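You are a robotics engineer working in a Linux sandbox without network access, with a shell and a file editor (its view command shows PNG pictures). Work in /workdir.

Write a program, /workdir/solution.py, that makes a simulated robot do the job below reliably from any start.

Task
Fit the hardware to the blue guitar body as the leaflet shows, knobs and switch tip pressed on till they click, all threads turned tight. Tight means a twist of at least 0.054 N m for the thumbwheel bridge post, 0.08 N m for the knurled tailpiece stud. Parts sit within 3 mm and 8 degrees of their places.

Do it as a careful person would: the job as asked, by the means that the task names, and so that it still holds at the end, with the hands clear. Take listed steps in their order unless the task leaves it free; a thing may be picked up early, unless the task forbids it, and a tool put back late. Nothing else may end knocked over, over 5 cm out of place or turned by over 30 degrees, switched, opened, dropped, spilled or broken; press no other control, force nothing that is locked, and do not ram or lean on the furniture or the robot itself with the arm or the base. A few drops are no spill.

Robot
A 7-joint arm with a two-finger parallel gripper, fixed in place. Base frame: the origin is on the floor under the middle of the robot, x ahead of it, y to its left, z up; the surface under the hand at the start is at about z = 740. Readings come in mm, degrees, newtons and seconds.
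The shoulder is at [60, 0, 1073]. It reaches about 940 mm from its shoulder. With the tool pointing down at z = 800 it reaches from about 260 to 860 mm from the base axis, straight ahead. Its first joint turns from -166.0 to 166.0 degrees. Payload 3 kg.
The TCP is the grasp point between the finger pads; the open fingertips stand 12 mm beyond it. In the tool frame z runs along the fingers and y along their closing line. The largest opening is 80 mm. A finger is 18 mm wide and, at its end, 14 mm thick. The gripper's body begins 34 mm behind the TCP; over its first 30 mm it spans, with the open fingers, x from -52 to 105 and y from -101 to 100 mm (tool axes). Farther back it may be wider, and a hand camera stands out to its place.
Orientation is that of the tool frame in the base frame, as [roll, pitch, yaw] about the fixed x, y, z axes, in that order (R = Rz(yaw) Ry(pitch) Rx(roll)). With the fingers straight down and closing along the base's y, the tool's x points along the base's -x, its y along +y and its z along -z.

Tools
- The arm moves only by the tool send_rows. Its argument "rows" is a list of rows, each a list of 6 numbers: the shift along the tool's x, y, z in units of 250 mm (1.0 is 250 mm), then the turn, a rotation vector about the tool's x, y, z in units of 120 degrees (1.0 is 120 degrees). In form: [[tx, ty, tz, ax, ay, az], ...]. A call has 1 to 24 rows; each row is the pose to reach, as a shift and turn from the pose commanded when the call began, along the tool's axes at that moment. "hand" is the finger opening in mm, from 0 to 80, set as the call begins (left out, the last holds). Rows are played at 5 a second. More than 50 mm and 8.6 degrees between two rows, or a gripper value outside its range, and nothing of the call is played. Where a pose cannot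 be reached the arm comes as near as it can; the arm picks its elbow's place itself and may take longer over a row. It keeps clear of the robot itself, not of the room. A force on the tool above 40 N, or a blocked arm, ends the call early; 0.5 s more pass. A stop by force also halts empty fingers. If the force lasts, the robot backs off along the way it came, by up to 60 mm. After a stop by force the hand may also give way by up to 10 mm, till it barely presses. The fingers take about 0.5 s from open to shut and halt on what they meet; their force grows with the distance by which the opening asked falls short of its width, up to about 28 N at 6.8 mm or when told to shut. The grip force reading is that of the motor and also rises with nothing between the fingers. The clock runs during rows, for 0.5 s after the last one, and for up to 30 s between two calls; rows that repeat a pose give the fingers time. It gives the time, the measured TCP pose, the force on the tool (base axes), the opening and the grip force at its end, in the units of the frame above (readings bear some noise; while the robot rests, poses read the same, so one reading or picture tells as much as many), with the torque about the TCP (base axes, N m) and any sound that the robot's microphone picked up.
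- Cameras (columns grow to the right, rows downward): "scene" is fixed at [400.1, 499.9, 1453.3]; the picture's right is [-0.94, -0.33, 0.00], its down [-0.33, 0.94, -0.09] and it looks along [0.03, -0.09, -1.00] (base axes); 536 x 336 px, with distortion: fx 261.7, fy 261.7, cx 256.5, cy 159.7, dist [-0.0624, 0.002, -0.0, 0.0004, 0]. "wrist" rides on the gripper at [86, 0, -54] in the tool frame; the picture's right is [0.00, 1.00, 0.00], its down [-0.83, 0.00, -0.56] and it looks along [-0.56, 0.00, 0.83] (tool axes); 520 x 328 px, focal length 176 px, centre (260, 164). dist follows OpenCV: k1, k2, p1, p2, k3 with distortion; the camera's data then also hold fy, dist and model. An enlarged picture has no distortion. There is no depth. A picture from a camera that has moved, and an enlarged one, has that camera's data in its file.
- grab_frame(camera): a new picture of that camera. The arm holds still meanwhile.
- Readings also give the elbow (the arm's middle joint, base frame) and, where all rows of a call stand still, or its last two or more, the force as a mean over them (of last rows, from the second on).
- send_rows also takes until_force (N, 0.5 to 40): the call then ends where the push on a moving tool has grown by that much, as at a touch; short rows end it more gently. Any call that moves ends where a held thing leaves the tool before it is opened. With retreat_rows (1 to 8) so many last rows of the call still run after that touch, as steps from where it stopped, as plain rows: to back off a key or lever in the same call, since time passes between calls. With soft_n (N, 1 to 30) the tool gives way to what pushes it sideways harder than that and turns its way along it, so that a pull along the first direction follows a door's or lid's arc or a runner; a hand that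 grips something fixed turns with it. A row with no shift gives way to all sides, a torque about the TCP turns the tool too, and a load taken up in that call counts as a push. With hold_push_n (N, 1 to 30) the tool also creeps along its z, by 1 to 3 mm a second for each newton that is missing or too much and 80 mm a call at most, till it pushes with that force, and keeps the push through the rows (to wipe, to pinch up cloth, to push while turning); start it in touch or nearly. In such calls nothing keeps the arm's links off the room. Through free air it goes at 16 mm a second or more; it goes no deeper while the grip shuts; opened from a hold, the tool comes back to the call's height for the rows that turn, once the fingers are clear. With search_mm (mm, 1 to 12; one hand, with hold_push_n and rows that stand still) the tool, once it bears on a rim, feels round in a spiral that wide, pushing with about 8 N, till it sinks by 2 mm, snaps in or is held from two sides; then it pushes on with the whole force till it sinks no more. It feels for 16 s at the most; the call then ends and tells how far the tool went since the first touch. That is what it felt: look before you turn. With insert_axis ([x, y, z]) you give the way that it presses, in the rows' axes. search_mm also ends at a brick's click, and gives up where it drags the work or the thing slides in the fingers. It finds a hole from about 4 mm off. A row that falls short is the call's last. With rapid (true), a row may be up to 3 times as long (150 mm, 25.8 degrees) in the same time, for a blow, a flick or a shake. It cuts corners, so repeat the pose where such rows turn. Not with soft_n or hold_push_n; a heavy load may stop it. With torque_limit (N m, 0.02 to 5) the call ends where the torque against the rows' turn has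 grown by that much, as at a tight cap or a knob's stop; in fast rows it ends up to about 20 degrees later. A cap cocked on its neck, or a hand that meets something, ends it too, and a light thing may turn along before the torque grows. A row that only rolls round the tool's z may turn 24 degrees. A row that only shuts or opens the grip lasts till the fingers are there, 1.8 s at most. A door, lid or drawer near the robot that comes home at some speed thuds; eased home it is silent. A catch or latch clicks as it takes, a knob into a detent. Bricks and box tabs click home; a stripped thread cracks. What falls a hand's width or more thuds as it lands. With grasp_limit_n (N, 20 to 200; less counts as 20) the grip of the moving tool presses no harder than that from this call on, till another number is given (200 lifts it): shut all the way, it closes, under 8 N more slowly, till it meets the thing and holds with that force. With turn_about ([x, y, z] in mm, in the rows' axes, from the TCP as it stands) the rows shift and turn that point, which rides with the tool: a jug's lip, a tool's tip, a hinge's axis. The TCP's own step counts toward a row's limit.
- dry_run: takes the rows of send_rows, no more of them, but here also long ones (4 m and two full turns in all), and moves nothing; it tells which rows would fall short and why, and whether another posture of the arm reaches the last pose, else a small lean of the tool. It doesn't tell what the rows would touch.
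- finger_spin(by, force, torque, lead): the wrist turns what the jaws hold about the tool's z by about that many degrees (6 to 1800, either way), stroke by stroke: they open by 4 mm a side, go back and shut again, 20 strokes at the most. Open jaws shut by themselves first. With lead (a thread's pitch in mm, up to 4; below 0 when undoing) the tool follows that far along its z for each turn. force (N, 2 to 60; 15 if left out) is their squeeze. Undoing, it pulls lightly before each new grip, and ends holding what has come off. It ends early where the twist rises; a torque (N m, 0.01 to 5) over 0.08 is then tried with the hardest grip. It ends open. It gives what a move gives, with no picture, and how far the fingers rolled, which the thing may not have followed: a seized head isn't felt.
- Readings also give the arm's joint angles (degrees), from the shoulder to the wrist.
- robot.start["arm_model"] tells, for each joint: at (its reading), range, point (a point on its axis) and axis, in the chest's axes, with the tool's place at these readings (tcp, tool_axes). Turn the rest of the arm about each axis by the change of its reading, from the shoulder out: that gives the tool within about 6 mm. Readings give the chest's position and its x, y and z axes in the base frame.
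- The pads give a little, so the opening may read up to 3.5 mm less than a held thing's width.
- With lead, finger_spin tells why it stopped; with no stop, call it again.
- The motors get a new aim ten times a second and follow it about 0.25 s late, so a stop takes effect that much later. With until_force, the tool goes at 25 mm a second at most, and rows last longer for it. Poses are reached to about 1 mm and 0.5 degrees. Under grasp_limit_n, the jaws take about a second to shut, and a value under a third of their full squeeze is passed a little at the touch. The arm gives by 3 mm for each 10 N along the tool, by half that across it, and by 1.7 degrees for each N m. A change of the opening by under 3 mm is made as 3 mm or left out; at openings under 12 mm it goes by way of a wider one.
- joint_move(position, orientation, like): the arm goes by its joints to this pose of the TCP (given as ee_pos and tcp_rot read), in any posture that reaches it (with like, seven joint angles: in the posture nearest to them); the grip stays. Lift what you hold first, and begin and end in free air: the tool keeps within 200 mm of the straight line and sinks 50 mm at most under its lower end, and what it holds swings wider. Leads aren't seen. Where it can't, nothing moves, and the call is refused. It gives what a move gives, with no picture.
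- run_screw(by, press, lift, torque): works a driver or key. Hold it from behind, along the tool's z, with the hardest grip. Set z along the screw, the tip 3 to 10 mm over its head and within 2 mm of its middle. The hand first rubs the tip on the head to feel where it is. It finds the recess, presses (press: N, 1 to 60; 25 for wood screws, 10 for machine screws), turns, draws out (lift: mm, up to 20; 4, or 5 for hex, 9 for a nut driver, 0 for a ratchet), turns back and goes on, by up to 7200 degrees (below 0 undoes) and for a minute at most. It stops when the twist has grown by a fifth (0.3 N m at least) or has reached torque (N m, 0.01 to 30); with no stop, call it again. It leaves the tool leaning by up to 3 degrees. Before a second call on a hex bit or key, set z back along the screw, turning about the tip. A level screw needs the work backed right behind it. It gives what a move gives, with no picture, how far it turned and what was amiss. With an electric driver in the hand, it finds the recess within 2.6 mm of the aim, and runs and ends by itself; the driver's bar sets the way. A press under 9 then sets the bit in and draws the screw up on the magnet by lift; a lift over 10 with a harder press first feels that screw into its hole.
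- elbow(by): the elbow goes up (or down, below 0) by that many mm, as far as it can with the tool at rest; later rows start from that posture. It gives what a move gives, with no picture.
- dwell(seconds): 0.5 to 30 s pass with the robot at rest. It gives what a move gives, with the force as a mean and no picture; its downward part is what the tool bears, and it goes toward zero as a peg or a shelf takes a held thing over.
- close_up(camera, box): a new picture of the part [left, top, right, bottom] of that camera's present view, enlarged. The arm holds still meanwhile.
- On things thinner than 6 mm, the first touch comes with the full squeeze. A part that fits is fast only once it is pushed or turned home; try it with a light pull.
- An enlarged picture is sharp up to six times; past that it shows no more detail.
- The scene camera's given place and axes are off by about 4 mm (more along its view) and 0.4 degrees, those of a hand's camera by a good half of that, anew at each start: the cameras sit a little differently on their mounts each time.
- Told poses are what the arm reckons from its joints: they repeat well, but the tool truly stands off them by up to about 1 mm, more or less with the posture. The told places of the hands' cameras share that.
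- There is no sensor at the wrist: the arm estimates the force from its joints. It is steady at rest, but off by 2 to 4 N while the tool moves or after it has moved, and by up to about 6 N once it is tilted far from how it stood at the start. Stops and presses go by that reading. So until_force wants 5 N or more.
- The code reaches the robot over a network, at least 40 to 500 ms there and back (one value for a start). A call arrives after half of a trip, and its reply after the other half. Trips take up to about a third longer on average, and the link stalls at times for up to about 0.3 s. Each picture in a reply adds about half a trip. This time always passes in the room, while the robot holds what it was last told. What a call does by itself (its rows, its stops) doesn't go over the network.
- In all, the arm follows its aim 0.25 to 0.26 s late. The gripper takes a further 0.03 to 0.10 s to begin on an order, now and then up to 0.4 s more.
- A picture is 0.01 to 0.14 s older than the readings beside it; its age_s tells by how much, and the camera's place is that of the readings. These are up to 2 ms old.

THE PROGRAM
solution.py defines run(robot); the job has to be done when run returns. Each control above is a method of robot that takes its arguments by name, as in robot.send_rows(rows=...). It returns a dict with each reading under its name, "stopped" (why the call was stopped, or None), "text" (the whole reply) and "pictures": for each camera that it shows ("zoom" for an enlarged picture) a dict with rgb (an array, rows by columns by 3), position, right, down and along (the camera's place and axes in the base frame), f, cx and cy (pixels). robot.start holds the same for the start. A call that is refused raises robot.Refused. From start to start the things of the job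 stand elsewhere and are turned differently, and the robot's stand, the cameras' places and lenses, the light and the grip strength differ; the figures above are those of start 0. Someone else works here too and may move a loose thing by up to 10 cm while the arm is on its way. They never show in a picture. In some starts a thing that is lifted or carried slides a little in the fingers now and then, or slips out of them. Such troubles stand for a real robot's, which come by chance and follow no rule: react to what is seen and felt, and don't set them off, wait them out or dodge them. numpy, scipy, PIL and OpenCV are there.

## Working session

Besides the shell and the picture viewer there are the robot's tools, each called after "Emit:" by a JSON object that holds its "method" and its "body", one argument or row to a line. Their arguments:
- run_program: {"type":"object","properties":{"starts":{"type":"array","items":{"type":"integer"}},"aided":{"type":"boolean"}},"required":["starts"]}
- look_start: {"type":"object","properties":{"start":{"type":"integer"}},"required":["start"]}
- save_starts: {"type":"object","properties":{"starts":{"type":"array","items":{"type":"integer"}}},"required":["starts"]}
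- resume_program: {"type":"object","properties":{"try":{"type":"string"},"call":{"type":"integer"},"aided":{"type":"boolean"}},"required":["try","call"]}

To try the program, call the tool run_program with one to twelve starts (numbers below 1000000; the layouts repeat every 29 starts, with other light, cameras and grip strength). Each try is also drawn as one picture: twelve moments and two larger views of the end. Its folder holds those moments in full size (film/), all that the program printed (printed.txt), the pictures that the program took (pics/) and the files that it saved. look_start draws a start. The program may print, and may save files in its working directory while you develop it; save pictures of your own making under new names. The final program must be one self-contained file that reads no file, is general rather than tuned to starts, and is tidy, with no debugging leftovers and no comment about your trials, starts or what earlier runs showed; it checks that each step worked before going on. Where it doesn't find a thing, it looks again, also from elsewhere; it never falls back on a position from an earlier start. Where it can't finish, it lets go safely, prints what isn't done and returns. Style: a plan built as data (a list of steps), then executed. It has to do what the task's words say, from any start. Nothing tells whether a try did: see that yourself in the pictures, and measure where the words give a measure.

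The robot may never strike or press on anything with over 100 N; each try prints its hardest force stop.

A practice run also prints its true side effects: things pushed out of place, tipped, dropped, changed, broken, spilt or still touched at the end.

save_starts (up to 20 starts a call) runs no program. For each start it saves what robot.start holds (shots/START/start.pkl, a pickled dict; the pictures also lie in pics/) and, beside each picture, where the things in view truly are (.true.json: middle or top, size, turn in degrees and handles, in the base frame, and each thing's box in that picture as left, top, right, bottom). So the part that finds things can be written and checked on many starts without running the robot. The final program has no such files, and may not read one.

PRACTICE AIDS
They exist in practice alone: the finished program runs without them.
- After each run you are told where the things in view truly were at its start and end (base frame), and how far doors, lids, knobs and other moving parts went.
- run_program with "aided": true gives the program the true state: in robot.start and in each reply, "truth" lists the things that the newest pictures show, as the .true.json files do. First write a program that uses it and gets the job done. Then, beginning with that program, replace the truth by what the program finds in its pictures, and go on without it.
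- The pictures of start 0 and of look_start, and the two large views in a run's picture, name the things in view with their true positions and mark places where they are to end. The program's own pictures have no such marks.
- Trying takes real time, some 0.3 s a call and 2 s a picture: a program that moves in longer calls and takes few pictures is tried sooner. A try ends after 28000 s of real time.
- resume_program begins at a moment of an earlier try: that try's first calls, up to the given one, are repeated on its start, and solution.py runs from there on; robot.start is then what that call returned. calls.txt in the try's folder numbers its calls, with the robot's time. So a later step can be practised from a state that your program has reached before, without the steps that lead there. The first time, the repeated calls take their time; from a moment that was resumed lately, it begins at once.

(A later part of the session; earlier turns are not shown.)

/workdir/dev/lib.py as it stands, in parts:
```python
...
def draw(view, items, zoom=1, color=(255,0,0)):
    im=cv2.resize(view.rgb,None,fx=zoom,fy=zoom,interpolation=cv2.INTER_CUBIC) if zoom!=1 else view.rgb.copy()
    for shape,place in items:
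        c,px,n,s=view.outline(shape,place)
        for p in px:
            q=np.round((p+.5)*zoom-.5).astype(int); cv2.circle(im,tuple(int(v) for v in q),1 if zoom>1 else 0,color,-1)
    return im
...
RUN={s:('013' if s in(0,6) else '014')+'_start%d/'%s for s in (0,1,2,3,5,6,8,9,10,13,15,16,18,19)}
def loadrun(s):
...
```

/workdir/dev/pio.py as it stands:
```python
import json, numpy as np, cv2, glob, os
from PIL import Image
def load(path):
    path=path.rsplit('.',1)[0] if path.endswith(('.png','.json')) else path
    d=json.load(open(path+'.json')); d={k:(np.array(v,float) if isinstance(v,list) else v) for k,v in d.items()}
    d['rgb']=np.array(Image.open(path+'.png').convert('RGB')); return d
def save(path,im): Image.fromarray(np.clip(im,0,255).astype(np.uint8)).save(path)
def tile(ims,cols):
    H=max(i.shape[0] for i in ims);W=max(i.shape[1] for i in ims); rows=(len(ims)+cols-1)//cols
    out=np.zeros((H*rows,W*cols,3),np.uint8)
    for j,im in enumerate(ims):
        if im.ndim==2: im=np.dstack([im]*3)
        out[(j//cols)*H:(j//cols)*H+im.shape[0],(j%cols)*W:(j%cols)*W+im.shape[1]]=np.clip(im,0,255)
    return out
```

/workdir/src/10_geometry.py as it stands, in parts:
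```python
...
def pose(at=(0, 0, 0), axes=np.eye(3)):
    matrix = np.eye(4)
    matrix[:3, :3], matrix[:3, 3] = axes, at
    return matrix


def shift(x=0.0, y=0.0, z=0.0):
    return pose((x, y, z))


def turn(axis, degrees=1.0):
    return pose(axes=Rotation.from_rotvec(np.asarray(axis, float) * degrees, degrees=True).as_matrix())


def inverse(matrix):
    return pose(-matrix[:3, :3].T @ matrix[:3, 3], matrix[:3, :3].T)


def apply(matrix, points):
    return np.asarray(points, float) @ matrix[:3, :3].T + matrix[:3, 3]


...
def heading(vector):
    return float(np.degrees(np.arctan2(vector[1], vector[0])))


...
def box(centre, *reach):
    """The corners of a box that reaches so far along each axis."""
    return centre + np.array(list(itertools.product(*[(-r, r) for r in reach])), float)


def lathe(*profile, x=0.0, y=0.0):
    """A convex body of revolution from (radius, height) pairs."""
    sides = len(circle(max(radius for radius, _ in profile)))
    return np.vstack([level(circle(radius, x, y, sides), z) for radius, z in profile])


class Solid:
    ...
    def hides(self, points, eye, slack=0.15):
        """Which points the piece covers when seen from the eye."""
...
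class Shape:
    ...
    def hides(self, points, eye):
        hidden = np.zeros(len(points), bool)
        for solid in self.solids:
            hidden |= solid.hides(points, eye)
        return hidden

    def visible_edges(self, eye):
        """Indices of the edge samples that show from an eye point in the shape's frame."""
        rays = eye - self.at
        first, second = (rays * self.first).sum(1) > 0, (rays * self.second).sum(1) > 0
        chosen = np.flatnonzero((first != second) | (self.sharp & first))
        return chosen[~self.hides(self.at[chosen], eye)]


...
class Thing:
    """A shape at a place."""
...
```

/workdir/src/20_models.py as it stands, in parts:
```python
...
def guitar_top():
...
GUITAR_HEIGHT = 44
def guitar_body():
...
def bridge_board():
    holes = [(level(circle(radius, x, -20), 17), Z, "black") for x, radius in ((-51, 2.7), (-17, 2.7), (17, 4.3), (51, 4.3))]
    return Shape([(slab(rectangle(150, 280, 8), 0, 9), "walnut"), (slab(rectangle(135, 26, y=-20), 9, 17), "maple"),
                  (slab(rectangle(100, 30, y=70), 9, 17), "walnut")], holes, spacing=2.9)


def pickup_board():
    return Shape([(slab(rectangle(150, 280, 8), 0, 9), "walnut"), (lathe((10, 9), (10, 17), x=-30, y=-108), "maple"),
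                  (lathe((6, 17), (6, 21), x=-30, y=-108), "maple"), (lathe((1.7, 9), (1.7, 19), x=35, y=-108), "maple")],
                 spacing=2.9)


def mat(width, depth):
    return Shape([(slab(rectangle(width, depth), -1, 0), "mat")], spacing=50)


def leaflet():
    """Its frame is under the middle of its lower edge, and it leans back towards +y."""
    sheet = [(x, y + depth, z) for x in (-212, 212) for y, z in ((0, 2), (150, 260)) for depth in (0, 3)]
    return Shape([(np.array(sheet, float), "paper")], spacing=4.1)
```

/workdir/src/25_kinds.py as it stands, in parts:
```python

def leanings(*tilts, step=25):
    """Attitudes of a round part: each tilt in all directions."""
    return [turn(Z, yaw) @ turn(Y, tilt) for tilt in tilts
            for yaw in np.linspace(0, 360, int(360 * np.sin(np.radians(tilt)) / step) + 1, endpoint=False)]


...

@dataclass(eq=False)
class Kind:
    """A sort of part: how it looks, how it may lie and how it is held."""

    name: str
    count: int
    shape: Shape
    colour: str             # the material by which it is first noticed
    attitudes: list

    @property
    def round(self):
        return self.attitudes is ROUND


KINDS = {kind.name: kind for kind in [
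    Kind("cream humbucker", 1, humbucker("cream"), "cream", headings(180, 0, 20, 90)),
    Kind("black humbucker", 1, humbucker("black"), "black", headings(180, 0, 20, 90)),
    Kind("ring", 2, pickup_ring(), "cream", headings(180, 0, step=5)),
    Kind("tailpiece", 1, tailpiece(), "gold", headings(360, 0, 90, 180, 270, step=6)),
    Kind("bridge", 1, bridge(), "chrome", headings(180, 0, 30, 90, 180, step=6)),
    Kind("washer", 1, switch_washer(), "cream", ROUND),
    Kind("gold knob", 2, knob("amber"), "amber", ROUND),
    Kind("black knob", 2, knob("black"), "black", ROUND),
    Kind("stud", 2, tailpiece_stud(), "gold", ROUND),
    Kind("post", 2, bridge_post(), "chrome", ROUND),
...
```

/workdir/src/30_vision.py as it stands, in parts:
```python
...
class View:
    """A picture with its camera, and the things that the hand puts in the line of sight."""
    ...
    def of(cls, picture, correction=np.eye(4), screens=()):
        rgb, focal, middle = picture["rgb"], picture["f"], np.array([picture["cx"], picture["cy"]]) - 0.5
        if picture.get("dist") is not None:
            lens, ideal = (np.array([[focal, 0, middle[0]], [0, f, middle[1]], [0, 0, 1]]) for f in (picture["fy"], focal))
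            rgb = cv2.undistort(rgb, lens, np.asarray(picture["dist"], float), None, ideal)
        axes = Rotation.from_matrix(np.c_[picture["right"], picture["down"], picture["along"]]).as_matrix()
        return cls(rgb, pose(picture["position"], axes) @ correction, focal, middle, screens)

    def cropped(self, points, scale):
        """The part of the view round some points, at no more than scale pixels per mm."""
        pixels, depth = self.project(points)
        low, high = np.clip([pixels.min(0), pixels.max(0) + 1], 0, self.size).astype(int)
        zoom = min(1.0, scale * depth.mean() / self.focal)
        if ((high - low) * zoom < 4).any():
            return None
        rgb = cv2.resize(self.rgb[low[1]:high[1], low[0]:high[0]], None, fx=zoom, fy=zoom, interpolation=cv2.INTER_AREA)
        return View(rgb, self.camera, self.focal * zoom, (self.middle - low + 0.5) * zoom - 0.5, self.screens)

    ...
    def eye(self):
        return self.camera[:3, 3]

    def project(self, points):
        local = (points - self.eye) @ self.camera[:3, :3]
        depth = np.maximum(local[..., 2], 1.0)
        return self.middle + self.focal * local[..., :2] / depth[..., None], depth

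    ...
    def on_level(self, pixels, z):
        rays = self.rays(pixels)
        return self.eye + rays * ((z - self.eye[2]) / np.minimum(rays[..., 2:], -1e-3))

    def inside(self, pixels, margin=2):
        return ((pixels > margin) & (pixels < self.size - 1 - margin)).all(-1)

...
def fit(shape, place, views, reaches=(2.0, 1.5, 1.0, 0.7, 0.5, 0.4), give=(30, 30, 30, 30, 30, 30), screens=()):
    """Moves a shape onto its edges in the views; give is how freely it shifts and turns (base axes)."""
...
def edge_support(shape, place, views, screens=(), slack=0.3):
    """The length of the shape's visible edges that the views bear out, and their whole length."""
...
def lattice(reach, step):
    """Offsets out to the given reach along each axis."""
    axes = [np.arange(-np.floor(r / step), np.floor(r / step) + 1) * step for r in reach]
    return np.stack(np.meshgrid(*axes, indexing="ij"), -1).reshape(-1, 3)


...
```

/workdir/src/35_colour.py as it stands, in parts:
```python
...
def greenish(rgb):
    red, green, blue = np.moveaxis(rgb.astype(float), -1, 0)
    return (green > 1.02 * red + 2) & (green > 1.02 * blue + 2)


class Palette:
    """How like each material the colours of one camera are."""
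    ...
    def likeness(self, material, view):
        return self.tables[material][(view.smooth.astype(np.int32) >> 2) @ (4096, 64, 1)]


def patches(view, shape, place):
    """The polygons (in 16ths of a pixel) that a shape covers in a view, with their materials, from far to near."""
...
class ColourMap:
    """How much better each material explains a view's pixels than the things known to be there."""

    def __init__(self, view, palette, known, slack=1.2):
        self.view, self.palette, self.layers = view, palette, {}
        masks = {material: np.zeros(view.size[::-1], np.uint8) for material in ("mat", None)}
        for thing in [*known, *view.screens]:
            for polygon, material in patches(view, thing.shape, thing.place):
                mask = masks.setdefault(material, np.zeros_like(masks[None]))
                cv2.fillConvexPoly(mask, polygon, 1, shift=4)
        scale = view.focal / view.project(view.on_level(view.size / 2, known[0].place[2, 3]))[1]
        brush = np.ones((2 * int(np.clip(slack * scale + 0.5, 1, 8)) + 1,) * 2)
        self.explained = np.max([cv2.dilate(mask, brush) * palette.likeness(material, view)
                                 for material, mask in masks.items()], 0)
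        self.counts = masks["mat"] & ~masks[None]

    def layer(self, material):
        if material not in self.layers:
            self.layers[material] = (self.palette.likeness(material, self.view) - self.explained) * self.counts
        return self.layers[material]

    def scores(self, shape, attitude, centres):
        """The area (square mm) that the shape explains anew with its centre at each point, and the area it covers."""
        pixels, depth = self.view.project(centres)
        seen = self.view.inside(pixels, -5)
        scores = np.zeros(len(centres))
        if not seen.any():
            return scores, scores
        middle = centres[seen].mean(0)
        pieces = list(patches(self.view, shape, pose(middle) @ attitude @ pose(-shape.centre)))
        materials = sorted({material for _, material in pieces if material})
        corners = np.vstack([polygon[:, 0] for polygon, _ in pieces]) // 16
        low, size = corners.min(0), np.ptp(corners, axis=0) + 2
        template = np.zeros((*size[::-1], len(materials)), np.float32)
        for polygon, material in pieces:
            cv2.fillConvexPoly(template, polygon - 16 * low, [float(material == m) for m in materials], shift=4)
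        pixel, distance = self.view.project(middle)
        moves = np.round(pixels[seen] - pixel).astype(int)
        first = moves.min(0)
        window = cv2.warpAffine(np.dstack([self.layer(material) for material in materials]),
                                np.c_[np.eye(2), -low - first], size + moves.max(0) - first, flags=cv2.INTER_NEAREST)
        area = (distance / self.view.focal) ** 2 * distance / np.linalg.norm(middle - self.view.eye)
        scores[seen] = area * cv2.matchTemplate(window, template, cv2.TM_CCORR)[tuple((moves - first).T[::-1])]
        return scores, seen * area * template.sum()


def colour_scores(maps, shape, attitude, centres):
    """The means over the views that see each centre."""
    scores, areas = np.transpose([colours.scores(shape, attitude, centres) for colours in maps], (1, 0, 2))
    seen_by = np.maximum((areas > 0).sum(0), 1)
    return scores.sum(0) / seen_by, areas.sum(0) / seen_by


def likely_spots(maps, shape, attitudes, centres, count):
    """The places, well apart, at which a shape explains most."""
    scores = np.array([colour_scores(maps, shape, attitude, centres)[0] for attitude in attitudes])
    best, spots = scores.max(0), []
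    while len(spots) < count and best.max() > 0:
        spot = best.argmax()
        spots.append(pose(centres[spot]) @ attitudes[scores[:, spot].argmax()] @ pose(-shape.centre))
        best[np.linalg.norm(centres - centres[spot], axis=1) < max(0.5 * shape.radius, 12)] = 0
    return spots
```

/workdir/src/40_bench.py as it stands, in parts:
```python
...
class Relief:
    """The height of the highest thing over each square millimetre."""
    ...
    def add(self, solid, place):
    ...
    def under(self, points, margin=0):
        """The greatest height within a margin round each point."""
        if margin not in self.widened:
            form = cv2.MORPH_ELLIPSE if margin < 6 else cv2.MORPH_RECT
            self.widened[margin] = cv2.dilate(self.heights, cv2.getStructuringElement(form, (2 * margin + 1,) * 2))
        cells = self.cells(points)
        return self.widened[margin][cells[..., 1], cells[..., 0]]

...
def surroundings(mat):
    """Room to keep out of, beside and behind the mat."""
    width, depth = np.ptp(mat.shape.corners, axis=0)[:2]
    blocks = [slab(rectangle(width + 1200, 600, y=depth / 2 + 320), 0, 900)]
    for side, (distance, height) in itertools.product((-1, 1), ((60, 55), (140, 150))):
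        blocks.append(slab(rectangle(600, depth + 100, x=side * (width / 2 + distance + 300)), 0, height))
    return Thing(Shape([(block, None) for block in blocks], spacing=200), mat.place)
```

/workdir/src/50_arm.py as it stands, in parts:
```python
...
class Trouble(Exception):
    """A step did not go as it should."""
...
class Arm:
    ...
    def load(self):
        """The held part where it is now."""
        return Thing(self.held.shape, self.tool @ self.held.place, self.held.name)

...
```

View /tmp/o.png

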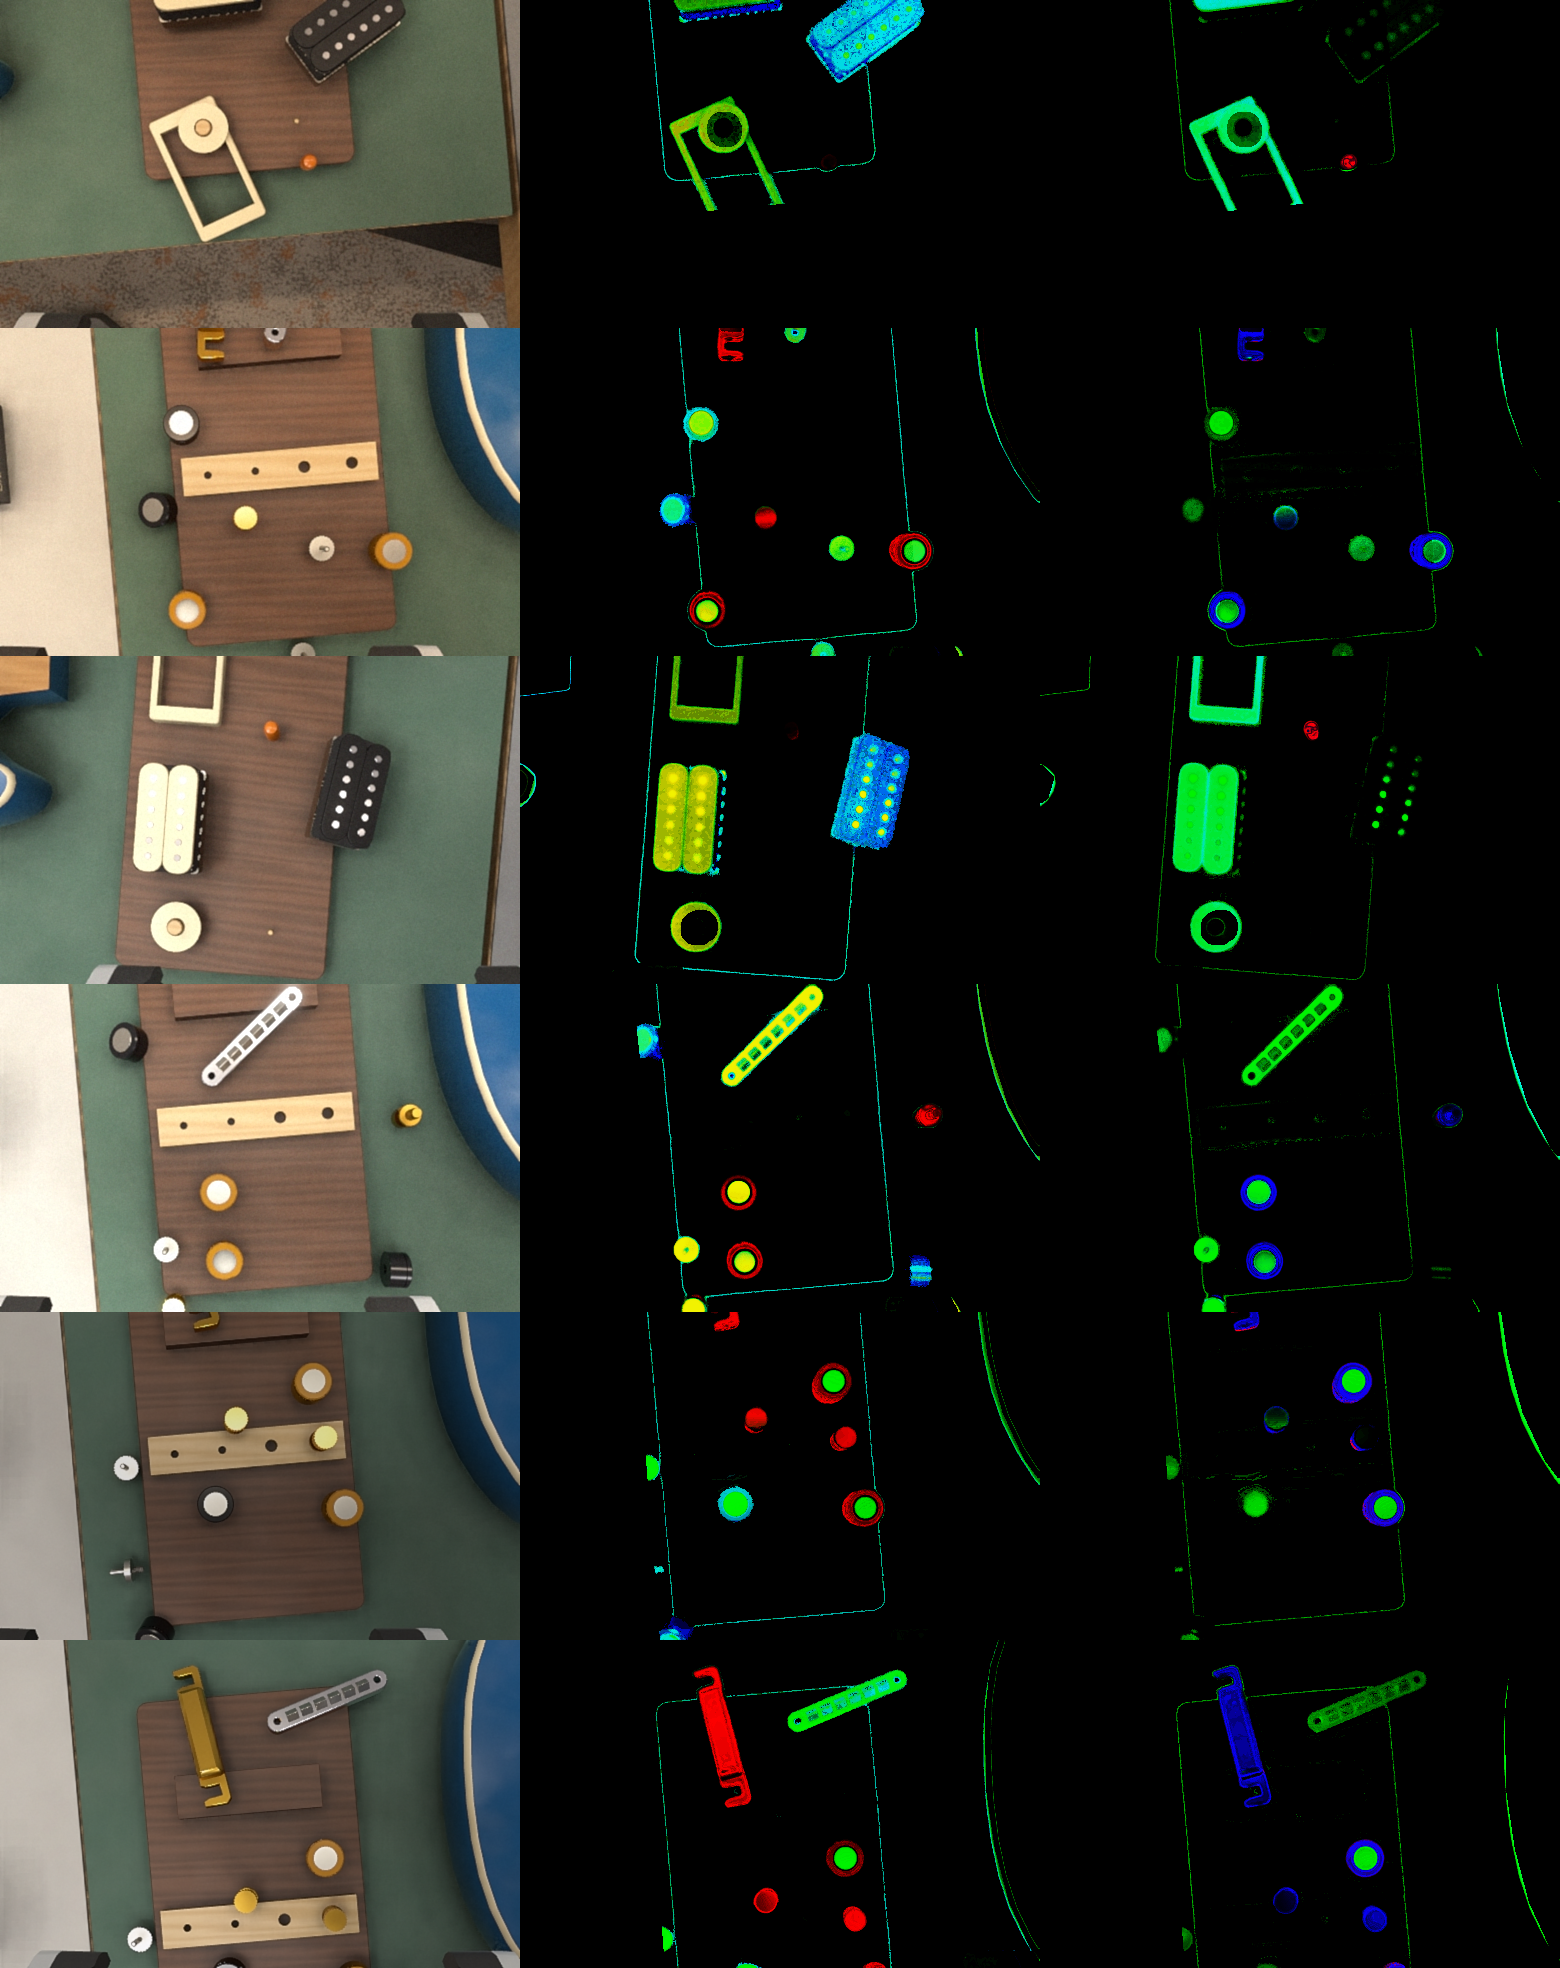

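```bash
cd /workdir; python - <<'E'
p='src/20_models.py'; s=open(p).read()
s=s.replace('''(lathe((10, 9), (10, 17), x=-30, y=-108), "maple")''','''(lathe((10, 9), (10, 17), x=-30, y=-108), "walnut")''')
open(p,'w').write(s)
p='src/25_kinds.py'; s=open(p).read()
a=s.index('def leanings'); b=s.index('@dataclass')
s=s[:a]+'''def leanings(*tilts):
    """Attitudes of a round part: for each tilt, a group with that tilt in all directions."""
    return [[turn(Z, yaw) @ turn(Y, tilt)
             for yaw in np.linspace(0, 360, int(14 * np.sin(np.radians(tilt))) + 1, endpoint=False)] for tilt in tilts]


def headings(span, *rolls, step=7.5):
    """Attitudes of a long part: for each roll about its long axis, a group at all yaws."""
    return [[turn(Z, yaw) @ turn(Y, roll) for yaw in np.arange(first, 360 if roll % 180 else first + span, step)]
            for roll in rolls for first in range(0, span, 180)[:1]]


ROUND = leanings(0, 25, 49, 70, 90, 120, 150, 180)


'''+s[b:]
s=s.replace('''    return [[turn(Z, yaw) @ turn(Y, roll) for yaw in np.arange(first, 360 if roll % 180 else first + span, step)]
            for roll in rolls for first in range(0, span, 180)[:1]]''','''    return [[turn(Z, yaw) @ turn(Y, roll) for yaw in np.arange(0, 360 if roll % 180 else span, step)] for roll in rolls]''')
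s=s.replace('''    colour: str             # the material by which it is first noticed\n''','')
import re
s=re.sub(r'\), "(cream|black|gold|chrome|amber|orange)", ',r'), ',s)
open(p,'w').write(s)
p='src/35_colour.py'; s=open(p).read()
a=s.index('    def scores(self')
s=s[:a]+'''    def scores(self, shape, attitude, centres):
        """With the shape's centre at each point: the area (square mm) it explains anew, and the share of it in view."""
        pixels, depth = self.view.project(centres)
        seen = self.view.inside(pixels, -0.6 * shape.radius * self.view.focal / np.maximum(depth, 100)[:, None])
        result = np.zeros((2, len(centres)))
        if not seen.any():
            return result
        middle = centres[seen].mean(0)
        pieces = list(patches(self.view, shape, pose(middle) @ attitude @ pose(-shape.centre)))
        materials = sorted({material for _, material in pieces if material})
        corners = np.vstack([polygon[:, 0] for polygon, _ in pieces]) // 16
        low, size = corners.min(0), np.ptp(corners, axis=0) + 2
        template = np.zeros((*size[::-1], len(materials)), np.float32)
        for polygon, material in pieces:
            cv2.fillConvexPoly(template, polygon - 16 * low, [float(material == m) for m in materials], shift=4)
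        pixel, distance = self.view.project(middle)
        moves = np.round(pixels[seen] - pixel).astype(int)
        first = moves.min(0)
        area = (distance / self.view.focal) ** 2 * distance / np.linalg.norm(middle - self.view.eye)
        layers = np.dstack([self.layer(material) for material in materials])
        for row, (image, weights) in enumerate([(layers, template * np.float32(area)),
                                                (self.counts, template.sum(2) / max(template.sum(), 1))]):
            window = cv2.warpAffine(image, np.c_[np.eye(2), -low - first], size + moves.max(0) - first,
                                    flags=cv2.INTER_NEAREST)
            result[row, seen] = cv2.matchTemplate(window, weights, cv2.TM_CCORR)[tuple((moves - first).T[::-1])]
        return result


def colour_scores(maps, shape, attitude, centres):
    """The area explained at each centre, as a mean over the views that see it."""
    area, share = sum(colours.scores(shape, attitude, centres) for colours in maps)
    return area / np.maximum(share, 1)


def likely_places(maps, shape, attitudes, centres, count=1):
    """The places, well apart, at which a shape explains most, each with that area."""
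    scores = np.array([colour_scores(maps, shape, attitude, centres) for attitude in attitudes])
    best, found = scores.max(0), []
    for _ in range(count):
        spot = best.argmax()
        found.append((best[spot], pose(centres[spot]) @ attitudes[scores[:, spot].argmax()] @ pose(-shape.centre)))
        best[np.linalg.norm(centres - centres[spot], axis=1) < max(0.5 * shape.radius, 12)] = -np.inf
    return found


def improve(maps, shape, place, axes, steps=(12, 6, 6, 3)):
    """Turns and shifts a shape, in ever smaller steps, to where it explains most."""
    for step in steps:
        for axis in axes:
            centres = apply(place, shape.centre) + lattice((1.6, 1.6, 1.6), 0.8)
            attitudes = [pose(axes=place[:3, :3]) @ turn(axis, sign * step) for sign in (0, 1, -1)]
            place = likely_places(maps, shape, attitudes, centres)[0][1]
    return place
'''
s=s.replace('''self.counts = masks["mat"] & ~masks[None]''','''self.counts = np.float32(masks["mat"] > masks[None])''')
open(p,'w').write(s)
E
cat >> src/40_bench.py <<'E'


# ---------------------------------------------------------------------------
# What is known of the things on the bench.
# ---------------------------------------------------------------------------

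TABLE = 740.0
GUITAR_BODY, GUITAR_TOP, LEAFLET = guitar_body(), guitar_top(), leaflet()
BOARDS = bridge_board(), pickup_board()
FLAT = (20, 20, 0.01, 0.01, 0.01, 5)


def find_mat(view):
    """The green mat that the guitar lies on. Its y axis points away from the robot."""
    spots = view.on_level(np.indices(view.size).T, TABLE)[..., :2].astype(np.float32)
    green, blue = greenish(view.smooth), view.smooth[..., 2] > 1.3 * view.smooth[..., 0] + 5
    green = ndimage.binary_opening(green & (np.linalg.norm(spots, axis=2) < 1300), iterations=2)
    labels, count = ndimage.label(ndimage.binary_dilation(green | ndimage.binary_opening(blue, iterations=2), iterations=3))
    if not green.any():
        raise Trouble("the mat is not in view")
    centre, sides, yaw = cv2.minAreaRect(spots[green & (labels == np.bincount(labels[green]).argmax())])
    place = pose((*centre, TABLE)) @ turn(Z, yaw + 90 * (sides[1] > sides[0]))
    return Thing(mat(max(sides), min(sides)), place @ turn(Z, 180 * (place[:2, 1] @ centre < 0)))


def find_flat(shape, name, start, yaws, views, palette, known):
    """Finds a big thing that stands flat somewhere on the mat."""
    maps = [ColourMap(view, palette, known) for view in views]
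    place, attitudes = start, [pose(axes=start[:3, :3]) @ turn(Z, yaw) for yaw in yaws]
    for reach, step in ((560, 10), (80, 4), (20, 2)):
        centres = apply(place, shape.centre) + lattice((reach, reach, 0), step)
        area, place = likely_places(maps, shape, attitudes, centres)[0]
    if area < 15000:
        raise Trouble(f"the {name} is not in view")
    return Thing(shape, fit(shape, place, views, (8, 5, 3, 2), FLAT), name)


@dataclass(eq=False)
class Sighting:
    """A part as the pictures have it, and how well they bear it out."""

    part: Thing
    area: float
    edges: float
    merit: float


class Bench:
    def __init__(self):
        self.palette = self.mat = self.guitar = None
        self.others, self.loose, self.fitted = [], [], []

    def move_guitar(self, place):
        for part in self.fitted:
            part.place = place @ inverse(self.guitar) @ part.place
        self.guitar = place

    def things(self, without=()):
        guitar = [Thing(shape, self.guitar, "guitar") for shape in (GUITAR_BODY, GUITAR_TOP) if self.guitar is not None]
        return [thing for thing in [self.mat, *guitar, *self.others, *self.fitted, *self.loose] if thing not in without]

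    def relief(self, without=()):
        return Relief([*self.things(without)[1:], surroundings(self.mat)], TABLE)

    def find_guitar(self, views, palette):
        start = self.mat.place @ shift(z=GUITAR_HEIGHT)
        body = find_flat(GUITAR_BODY, "guitar", start, range(0, 360, 6), views, palette, [self.mat])
        self.move_guitar(body.place)

    def find_furniture(self, views):
        """Takes the mat, the guitar, the leaflet and the boards from pictures of the whole bench."""
        self.palette, self.mat, self.others = Palette(views[0]), find_mat(views[0]), []
        self.find_guitar(views, self.palette)
        for shape, name in zip((LEAFLET, *BOARDS), ("leaflet", "bridge board", "pickup board")):
            self.others.append(find_flat(shape, name, self.mat.place, range(-21, 22, 3), views, self.palette, self.things()))

    def colour_maps(self, views, frame, scale, without=()):
        crops = [view.cropped(frame, scale) for view in views]
        return [ColourMap(crop, self.palette, self.things(without)) for crop in crops if crop]

    def locate(self, kind, views, centre, reach, without=()):
        """The likeliest way in which a part of this kind lies near a point."""
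        shape, scale = kind.shape, float(np.clip(25 / kind.shape.radius, 0.7, 1.5))
        views = [view for view in views if view.inside(view.project(centre)[0], 0)]
        maps = self.colour_maps(views, box(centre, *np.add(reach, shape.radius + 5)), scale, without)
        if not maps:
            return None
        screens = [thing for thing in self.things(without)[1:]
                   if np.linalg.norm(thing.corners[:, :2] - centre[:2], axis=1).min() < shape.radius + 45
                   and thing.corners[:, 2].max() > centre[2]]
        ground = Relief([thing for thing in self.things(without)[1:]], TABLE)
        centres = centre + lattice(reach, 1.4 / scale)
        rough = [likely_places(maps, shape, group, centres)[0] for group in kind.attitudes]
        sightings = []
        for area, place in rough:
            if area < 0.6 * max(area for area, _ in rough) or area < 0.1 * kind.area:
                continue
            place = improve(maps, shape, place, (X, Y) if kind.round else (X, Y, Z))
            place = fit(shape, place, views, give=(8, 8, 5, 15, 15, 15), screens=screens)
            area = colour_scores(maps, shape, pose(axes=place[:3, :3]), apply(place, [shape.centre]))[0] / kind.area
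            borne, whole = edge_support(shape, place, views, screens)
            gap = ground.gap(apply(place, shape.at))
            merit = area + (1.4 * borne - 0.4 * whole) / len(views) / kind.length - 0.05 * min(max(abs(gap) - 2, 0), 6)
            sightings.append(Sighting(Thing(shape, place, kind.name), area, borne / max(whole, 1), merit))
        return max(sightings, key=lambda sighting: sighting.merit, default=None)

    def missing(self, kind):
        return kind.count - sum(part.name == kind.name for part in self.loose + self.fitted)

    def find_parts(self, views):
        """Looks in the views for the parts whose places are not known, big ones first."""
        width, depth = np.ptp(self.mat.shape.corners, axis=0)[:2]
        spots = apply(self.mat.place, lattice((width / 2, depth / 2, 0), 2.0))
        spots = spots[np.any([view.inside(view.project(spots)[0]) for view in views], 0)]
        for kind in KINDS.values():
            while self.missing(kind) > 0:
                spots[:, 2] = Relief(self.things()[1:3] + self.others, TABLE).under(spots) + kind.shape.centre[2]
                maps = self.colour_maps(views, spots, 0.5 if kind.shape.radius > 30 else 1.0)
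                seeds = likely_places(maps, kind.shape, kind.attitudes[0], spots, 3)
                sightings = [self.locate(kind, views, apply(place, kind.shape.centre), (6, 6, 9))
                             for area, place in seeds if area > max(0.6 * seeds[0][0], 0.1 * kind.area)]
                best = max(filter(None, sightings), key=lambda sighting: sighting.merit, default=None)
                if best is None or not best.sure:
                    break
                self.loose.append(best.part)
                self.log.append(best)
E
python - <<'E'
p='/workdir/src/40_bench.py'; s=open(p).read()
s=s.replace('''    merit: float
''','''    merit: float

    @property
    def sure(self):
        return self.area > 0.2 and self.edges > 0.3
''').replace("self.others, self.loose, self.fitted = [], [], []","self.others, self.loose, self.fitted, self.log = [], [], [], []")
open(p,'w').write(s)
p='/workdir/src/25_kinds.py'; s=open(p).read()
s=s.replace('''        return self.attitudes is ROUND
''','''        return self.attitudes is ROUND

    @functools.cached_property
    def area(self):
        """About how many square mm it covers."""
        spots = lattice((55, 55, 0), 1.0)
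        return float(self.shape.hides(spots - 9 * Z, np.array([3000, 0, 9000])).sum())

    @functools.cached_property
    def length(self):
        """About how many mm of its edges show."""
        return self.shape.length[self.shape.visible_edges(np.array([60, 0, 150]))].sum()
''')
open(p,'w').write(s)
p='/workdir/src/40_bench.py'; s=open(p).read()
s=s.replace('''        for part in self.fitted:
            part.place = place @ inverse''','''        for part in self.fitted:
            part.place = place @ inverse''')
open(p,'w').write(s)
E
cat > dev/t_furn.py <<'E'
exec(open('/workdir/dev/lib.py').read())
S,poses,FUR=pickle.load(open('/tmp/train1.pkl','rb')); ims=[]; out={}
print({k.name:(k.area,round(k.length)) for k in KINDS.values()})
for s in RUN:
    D=loadrun(s); b=Bench(); t=time.time(); v=View.of(D['start']['pictures']['scene']); b.mat=find_mat(v); b.find_guitar([v],Palette(v))
    e=lambda P,Q:(int(np.linalg.norm(P[:2,3]-Q[:2,3]).round()),round(heading((inverse(Q)@P)[:3,0])))
    e0=e(b.guitar,FUR[s][0]); b.find_furniture(D['get']('over','half'))
    print(s,e0,e(b.guitar,FUR[s][0]),[e(t.place,Q) for t,Q in zip(b.others,(FUR[s][3],FUR[s][1],FUR[s][2]))],np.ptp(b.mat.shape.corners,axis=0)[:2].round(),round(heading(b.mat.place[:3,0]),1),round(time.time()-t,1))
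    im=draw(D['get']('over')[0],[(t.shape,t.place) for t in b.others]); cv2.polylines(im,[np.int32(D['get']('over')[0].project(b.mat.corners[4:])[0])],True,(255,255,0)); ims.append(im)
save('/tmp/o.png',tile([cv2.resize(i,None,fx=.75,fy=.75,interpolation=cv2.INTER_AREA) for i in ims],4))
E
time python dev/t_furn.py
```

```text
{'cream humbucker': (3162.0, 971), 'black humbucker': (3162.0, 971), 'ring': (1863.0, 769), 'tailpiece': (1734.0, 472), 'bridge': (1368.0, 709), 'washer': (894.0, 195), 'gold knob': (581.0, 262), 'black knob': (581.0, 262), 'stud': (234.0, 126), 'post': (234.0, 131), 'tip': (112.0, 81)}
0 (2, -1) (0, -1) [(9, 0), (1, 0), (1, 0)] [982. 663.] -45.0 23.9
1 (3, 1) (1, 0) [(10, 0), (0, 0), (1, 0)] [982. 649.] -44.9 26.2
2 (6, 1) (2, 1) [(15, -1), (2, 0), (1, 0)] [984. 706.] -45.0 24.4
3 (19, 1) (1, 0) [(5, -1), (1, 0), (1, 0)] [980. 682.] -44.8 25.0
5 (10, 2) (1, 0) [(12, 0), (2, 0), (2, 0)] [981. 645.] -44.7 23.8
6 (4, -1) (1, 0) [(8, 1), (669, 0), (669, 0)] [978. 695.] -45.3 25.2
8 (5, 0) (1, 1) [(46, 1), (2, 0), (0, 0)] [978. 664.] -45.0 24.8
9 (13, 1) (1, 0) [(6, -1), (2, 0), (2, 0)] [978. 678.] -44.8 23.6
10 (3, 1) (0, -1) [(3, -1), (1, 0), (1, 0)] [998. 658.] -136.6 21.8
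13 (4, 1) (0, -1) [(19, 1), (675, -1), (675, 1)] [984. 657.] -45.5 22.6
15 (6, -2) (1, 0) [(13, 1), (2, 0), (1, 0)] [982. 651.] -44.9 22.6
16 (5, 1) (1, 0) [(1, -2), (670, 0), (669, 0)] [982. 701.] -135.2 20.2
18 (17, 2) (1, 0) [(7, 0), (1, 0), (44, 1)] [983. 698.] -44.8 22.6
19 (6, -1) (1, 0) [(10, 1), (1, 0), (1, 0)] [985. 665.] -44.7 25.2
real	5m36.099s
user	5m33.412s
sys	0m13.834s
```

View /tmp/o.png

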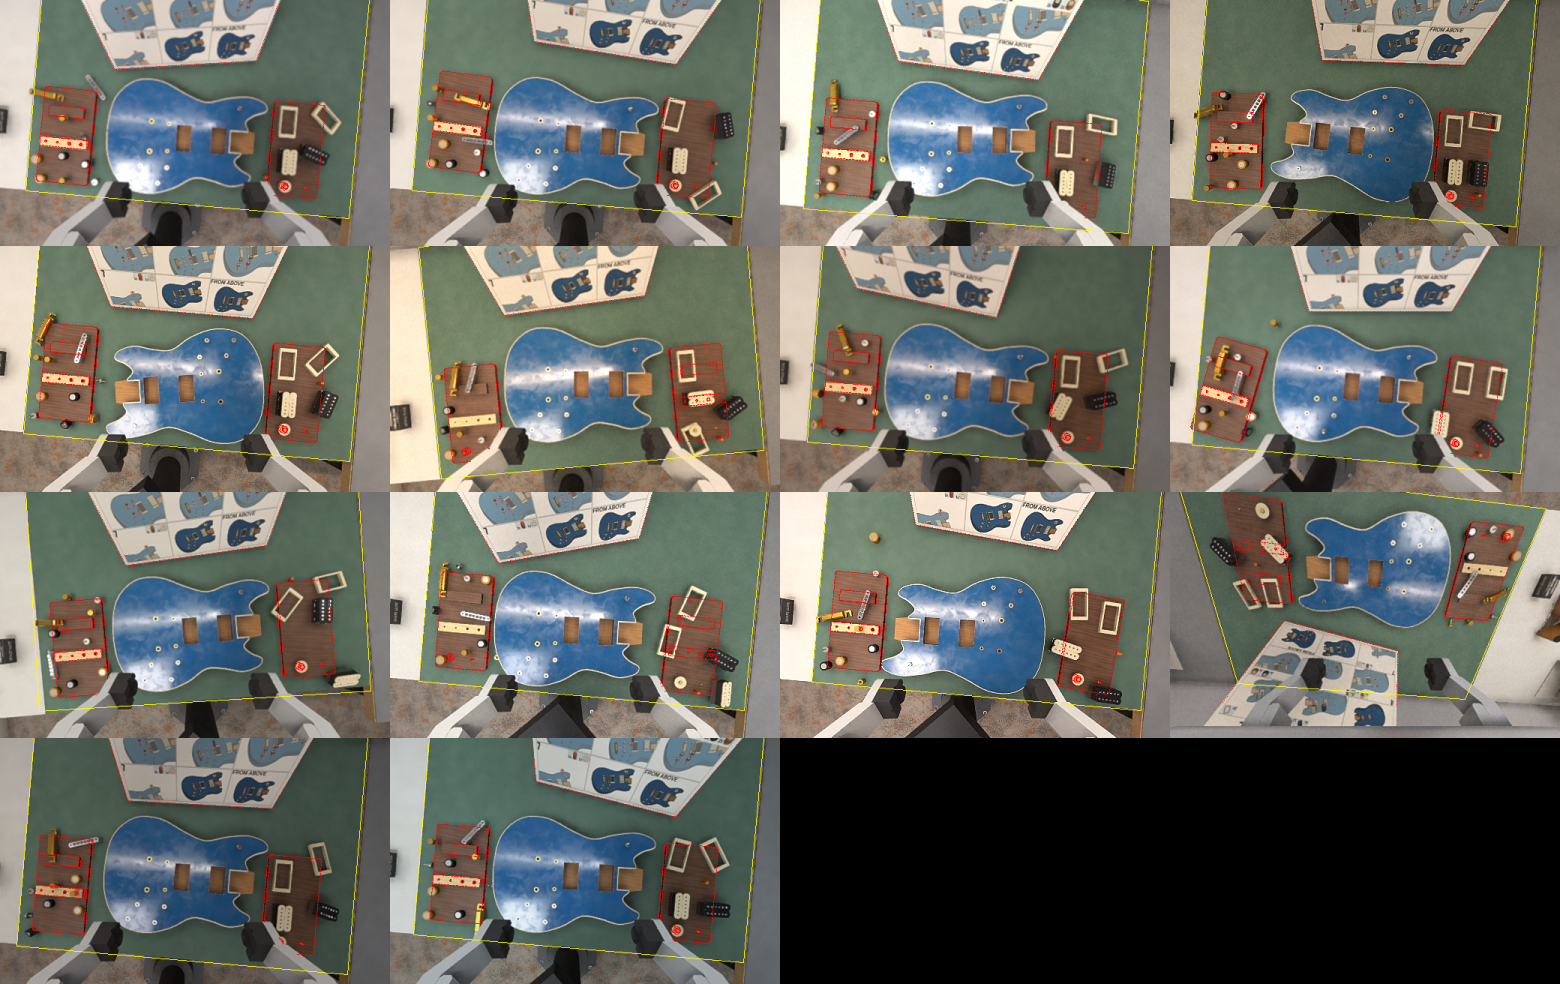

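```bash
cd /workdir; python - <<'E'
p='src/30_vision.py'; s=open(p).read()
a=s.index('    def cropped('); b=s.index('    @property\n    def eye')
s=s[:a]+'''    def levelled(self, points, scale):
        """The view turned to look straight down on some points at scale pixels per mm, and which pixels it fills."""
        camera = pose(self.eye, np.diag([1.0, -1, -1]))
        local = apply(inverse(camera), points)
        focal = scale * local[:, 2].mean()
        pixels = focal * local[:, :2] / np.maximum(local[:, 2:], local[:, 2].mean() / 2)
        middle, size = -pixels.min(0), np.ptp(pixels, axis=0).astype(int) + 2
        rays = np.dstack([(np.indices(size).T - middle) / focal, np.ones(size[::-1])]) * (1, -1, -1)
        source = self.project(self.eye + 100 * rays)[0]
        finer = self.focal / self.project(points.mean(0))[1] / scale
        rgb = cv2.GaussianBlur(self.rgb, (0, 0), float(np.clip(0.4 * finer, 0.3, 4)))
        rgb = cv2.remap(rgb, source.astype(np.float32), None, cv2.INTER_LINEAR, borderMode=cv2.BORDER_REPLICATE)
        return View(rgb, camera, focal, middle, self.screens), self.inside(source, 0)

'''+s[b:]
open(p,'w').write(s)
p='src/35_colour.py'; s=open(p).read()
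s=s.replace('''    def __init__(self, view, palette, known, slack=1.2):
        self.view, self.palette, self.layers = view, palette, {}
''','''    def __init__(self, view, palette, known, frame, scale):
        view, filled = view.levelled(frame, scale)
        self.view, self.palette, self.layers = view, palette, {}
''')
s=s.replace('''        scale = view.focal / view.project(view.on_level(view.size / 2, known[0].place[2, 3]))[1]
        brush = np.ones((2 * int(np.clip(slack * scale + 0.5, 1, 8)) + 1,) * 2)
''','''        brush = np.ones((2 * int(np.ceil(scale)) + 1,) * 2)
''')
s=s.replace('''np.float32(masks["mat"] > masks[None])''','''np.float32(filled & (masks["mat"] > masks[None]))''')
s=s.replace('''        pixels, depth = self.view.project(centres)
        seen = self.view.inside(pixels, -0.6 * shape.radius * self.view.focal / np.maximum(depth, 100)[:, None])
        result = np.zeros((2, len(centres)))
        if not seen.any():
            return result
        middle = centres[seen].mean(0)
''','''        middle = centres.mean(0)
''')
s=s.replace('''        moves = np.round(pixels[seen] - pixel).astype(int)''','''        moves = np.round(self.view.project(centres)[0] - pixel).astype(int)''')
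s=s.replace('''        area = (distance / self.view.focal) ** 2 * distance / np.linalg.norm(middle - self.view.eye)
        layers = np.dstack([self.layer(material) for material in materials])
        for row, (image, weights) in enumerate([(layers, template * np.float32(area)),
                                                (self.counts, template.sum(2) / max(template.sum(), 1))]):
''','''        layers = np.dstack([self.layer(material) for material in materials])
        result = []
        for image, weights in ((layers, template * np.float32(distance / self.view.focal) ** 2),
                               (self.counts, template.sum(2) / max(template.sum(), 1))):
''')
s=s.replace('''            result[row, seen] = cv2.matchTemplate(window, weights, cv2.TM_CCORR)[tuple((moves - first).T[::-1])]
        return result
''','''            result.append(cv2.matchTemplate(window, weights, cv2.TM_CCORR)[tuple((moves - first).T[::-1])])
        return np.array(result)
''')
s=s.replace("(view.smooth.astype(np.int32) >> 2)","(view.rgb.astype(np.int32) >> 2)")
open(p,'w').write(s)
p='src/40_bench.py'; s=open(p).read()
s=s.replace('''    maps = [ColourMap(view, palette, known) for view in views]
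    place, attitudes = start, [pose(axes=start[:3, :3]) @ turn(Z, yaw) for yaw in yaws]
    for reach, step in ((560, 10), (80, 4), (20, 2)):
        centres = apply(place, shape.centre) + lattice((reach, reach, 0), step)
        area, place = likely_places(maps, shape, attitudes, centres)[0]
''','''    place, attitudes = start, [pose(axes=start[:3, :3]) @ turn(Z, yaw) for yaw in yaws]
    for reach, step in ((500, 7), (70, 4), (20, 3)):
        centre = apply(place, shape.centre)
        frame = box(centre * (1, 1, 0) + TABLE * Z, reach + 1.5 * shape.radius, reach + 1.5 * shape.radius, 0)
        maps = [ColourMap(view, palette, known, frame, 1 / step) for view in views]
        area, place = likely_places(maps, shape, attitudes, centre + lattice((reach, reach, 0), step))[0]
''')
s=s.replace('''        crops = [view.cropped(frame, scale) for view in views]
        return [ColourMap(crop, self.palette, self.things(without)) for crop in crops if crop]
''','''        return [ColourMap(view, self.palette, self.things(without), frame, scale) for view in views]
''')
open(p,'w').write(s)
E
sed -i 's/^save(/#save(/' dev/t_furn.py; time python dev/t_furn.py
```

```text
{'cream humbucker': (3162.0, 971), 'black humbucker': (3162.0, 971), 'ring': (1863.0, 769), 'tailpiece': (1734.0, 472), 'bridge': (1368.0, 709), 'washer': (894.0, 195), 'gold knob': (581.0, 262), 'black knob': (581.0, 262), 'stud': (234.0, 126), 'post': (234.0, 131), 'tip': (112.0, 81)}
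0 (2, -1) (0, -1) [(9, 0), (1, 0), (1, 0)] [982. 663.] -45.0 7.2
1 (3, 1) (1, 0) [(10, 0), (0, 0), (1, 0)] [982. 649.] -44.9 7.4
2 (6, 1) (1, 1) [(15, -1), (2, 0), (1, 0)] [984. 706.] -45.0 6.8
3 (18, 2) (1, 0) [(5, -1), (1, 0), (1, 0)] [980. 682.] -44.8 7.0
5 (12, -2) (1, 0) [(12, 0), (2, 0), (2, 0)] [981. 645.] -44.7 7.1
6 (4, 0) (1, 0) [(8, 1), (669, 0), (669, -1)] [978. 695.] -45.3 6.9
8 (5, 0) (1, 1) [(46, 1), (2, 0), (0, 0)] [978. 664.] -45.0 6.5
9 (12, 0) (1, 0) [(6, -1), (2, 0), (2, 0)] [978. 678.] -44.8 6.4
10 (3, 1) (0, -1) [(3, -1), (1, 0), (1, 0)] [998. 658.] -136.6 6.6
13 (4, 1) (0, -1) [(19, 1), (675, -1), (675, 1)] [984. 657.] -45.5 6.7
15 (4, 0) (1, 0) [(13, 1), (2, 0), (1, 0)] [982. 651.] -44.9 6.7
16 (5, 1) (1, 0) [(1, -2), (670, 0), (669, 0)] [982. 701.] -135.2 6.6
18 (14, 2) (1, 0) [(7, 0), (1, 0), (44, 1)] [983. 698.] -44.8 6.9
19 (6, -1) (1, 0) [(10, 1), (1, 0), (1, 0)] [985. 665.] -44.7 6.3
real	1m38.865s
user	1m38.740s
sys	0m1.205s
```

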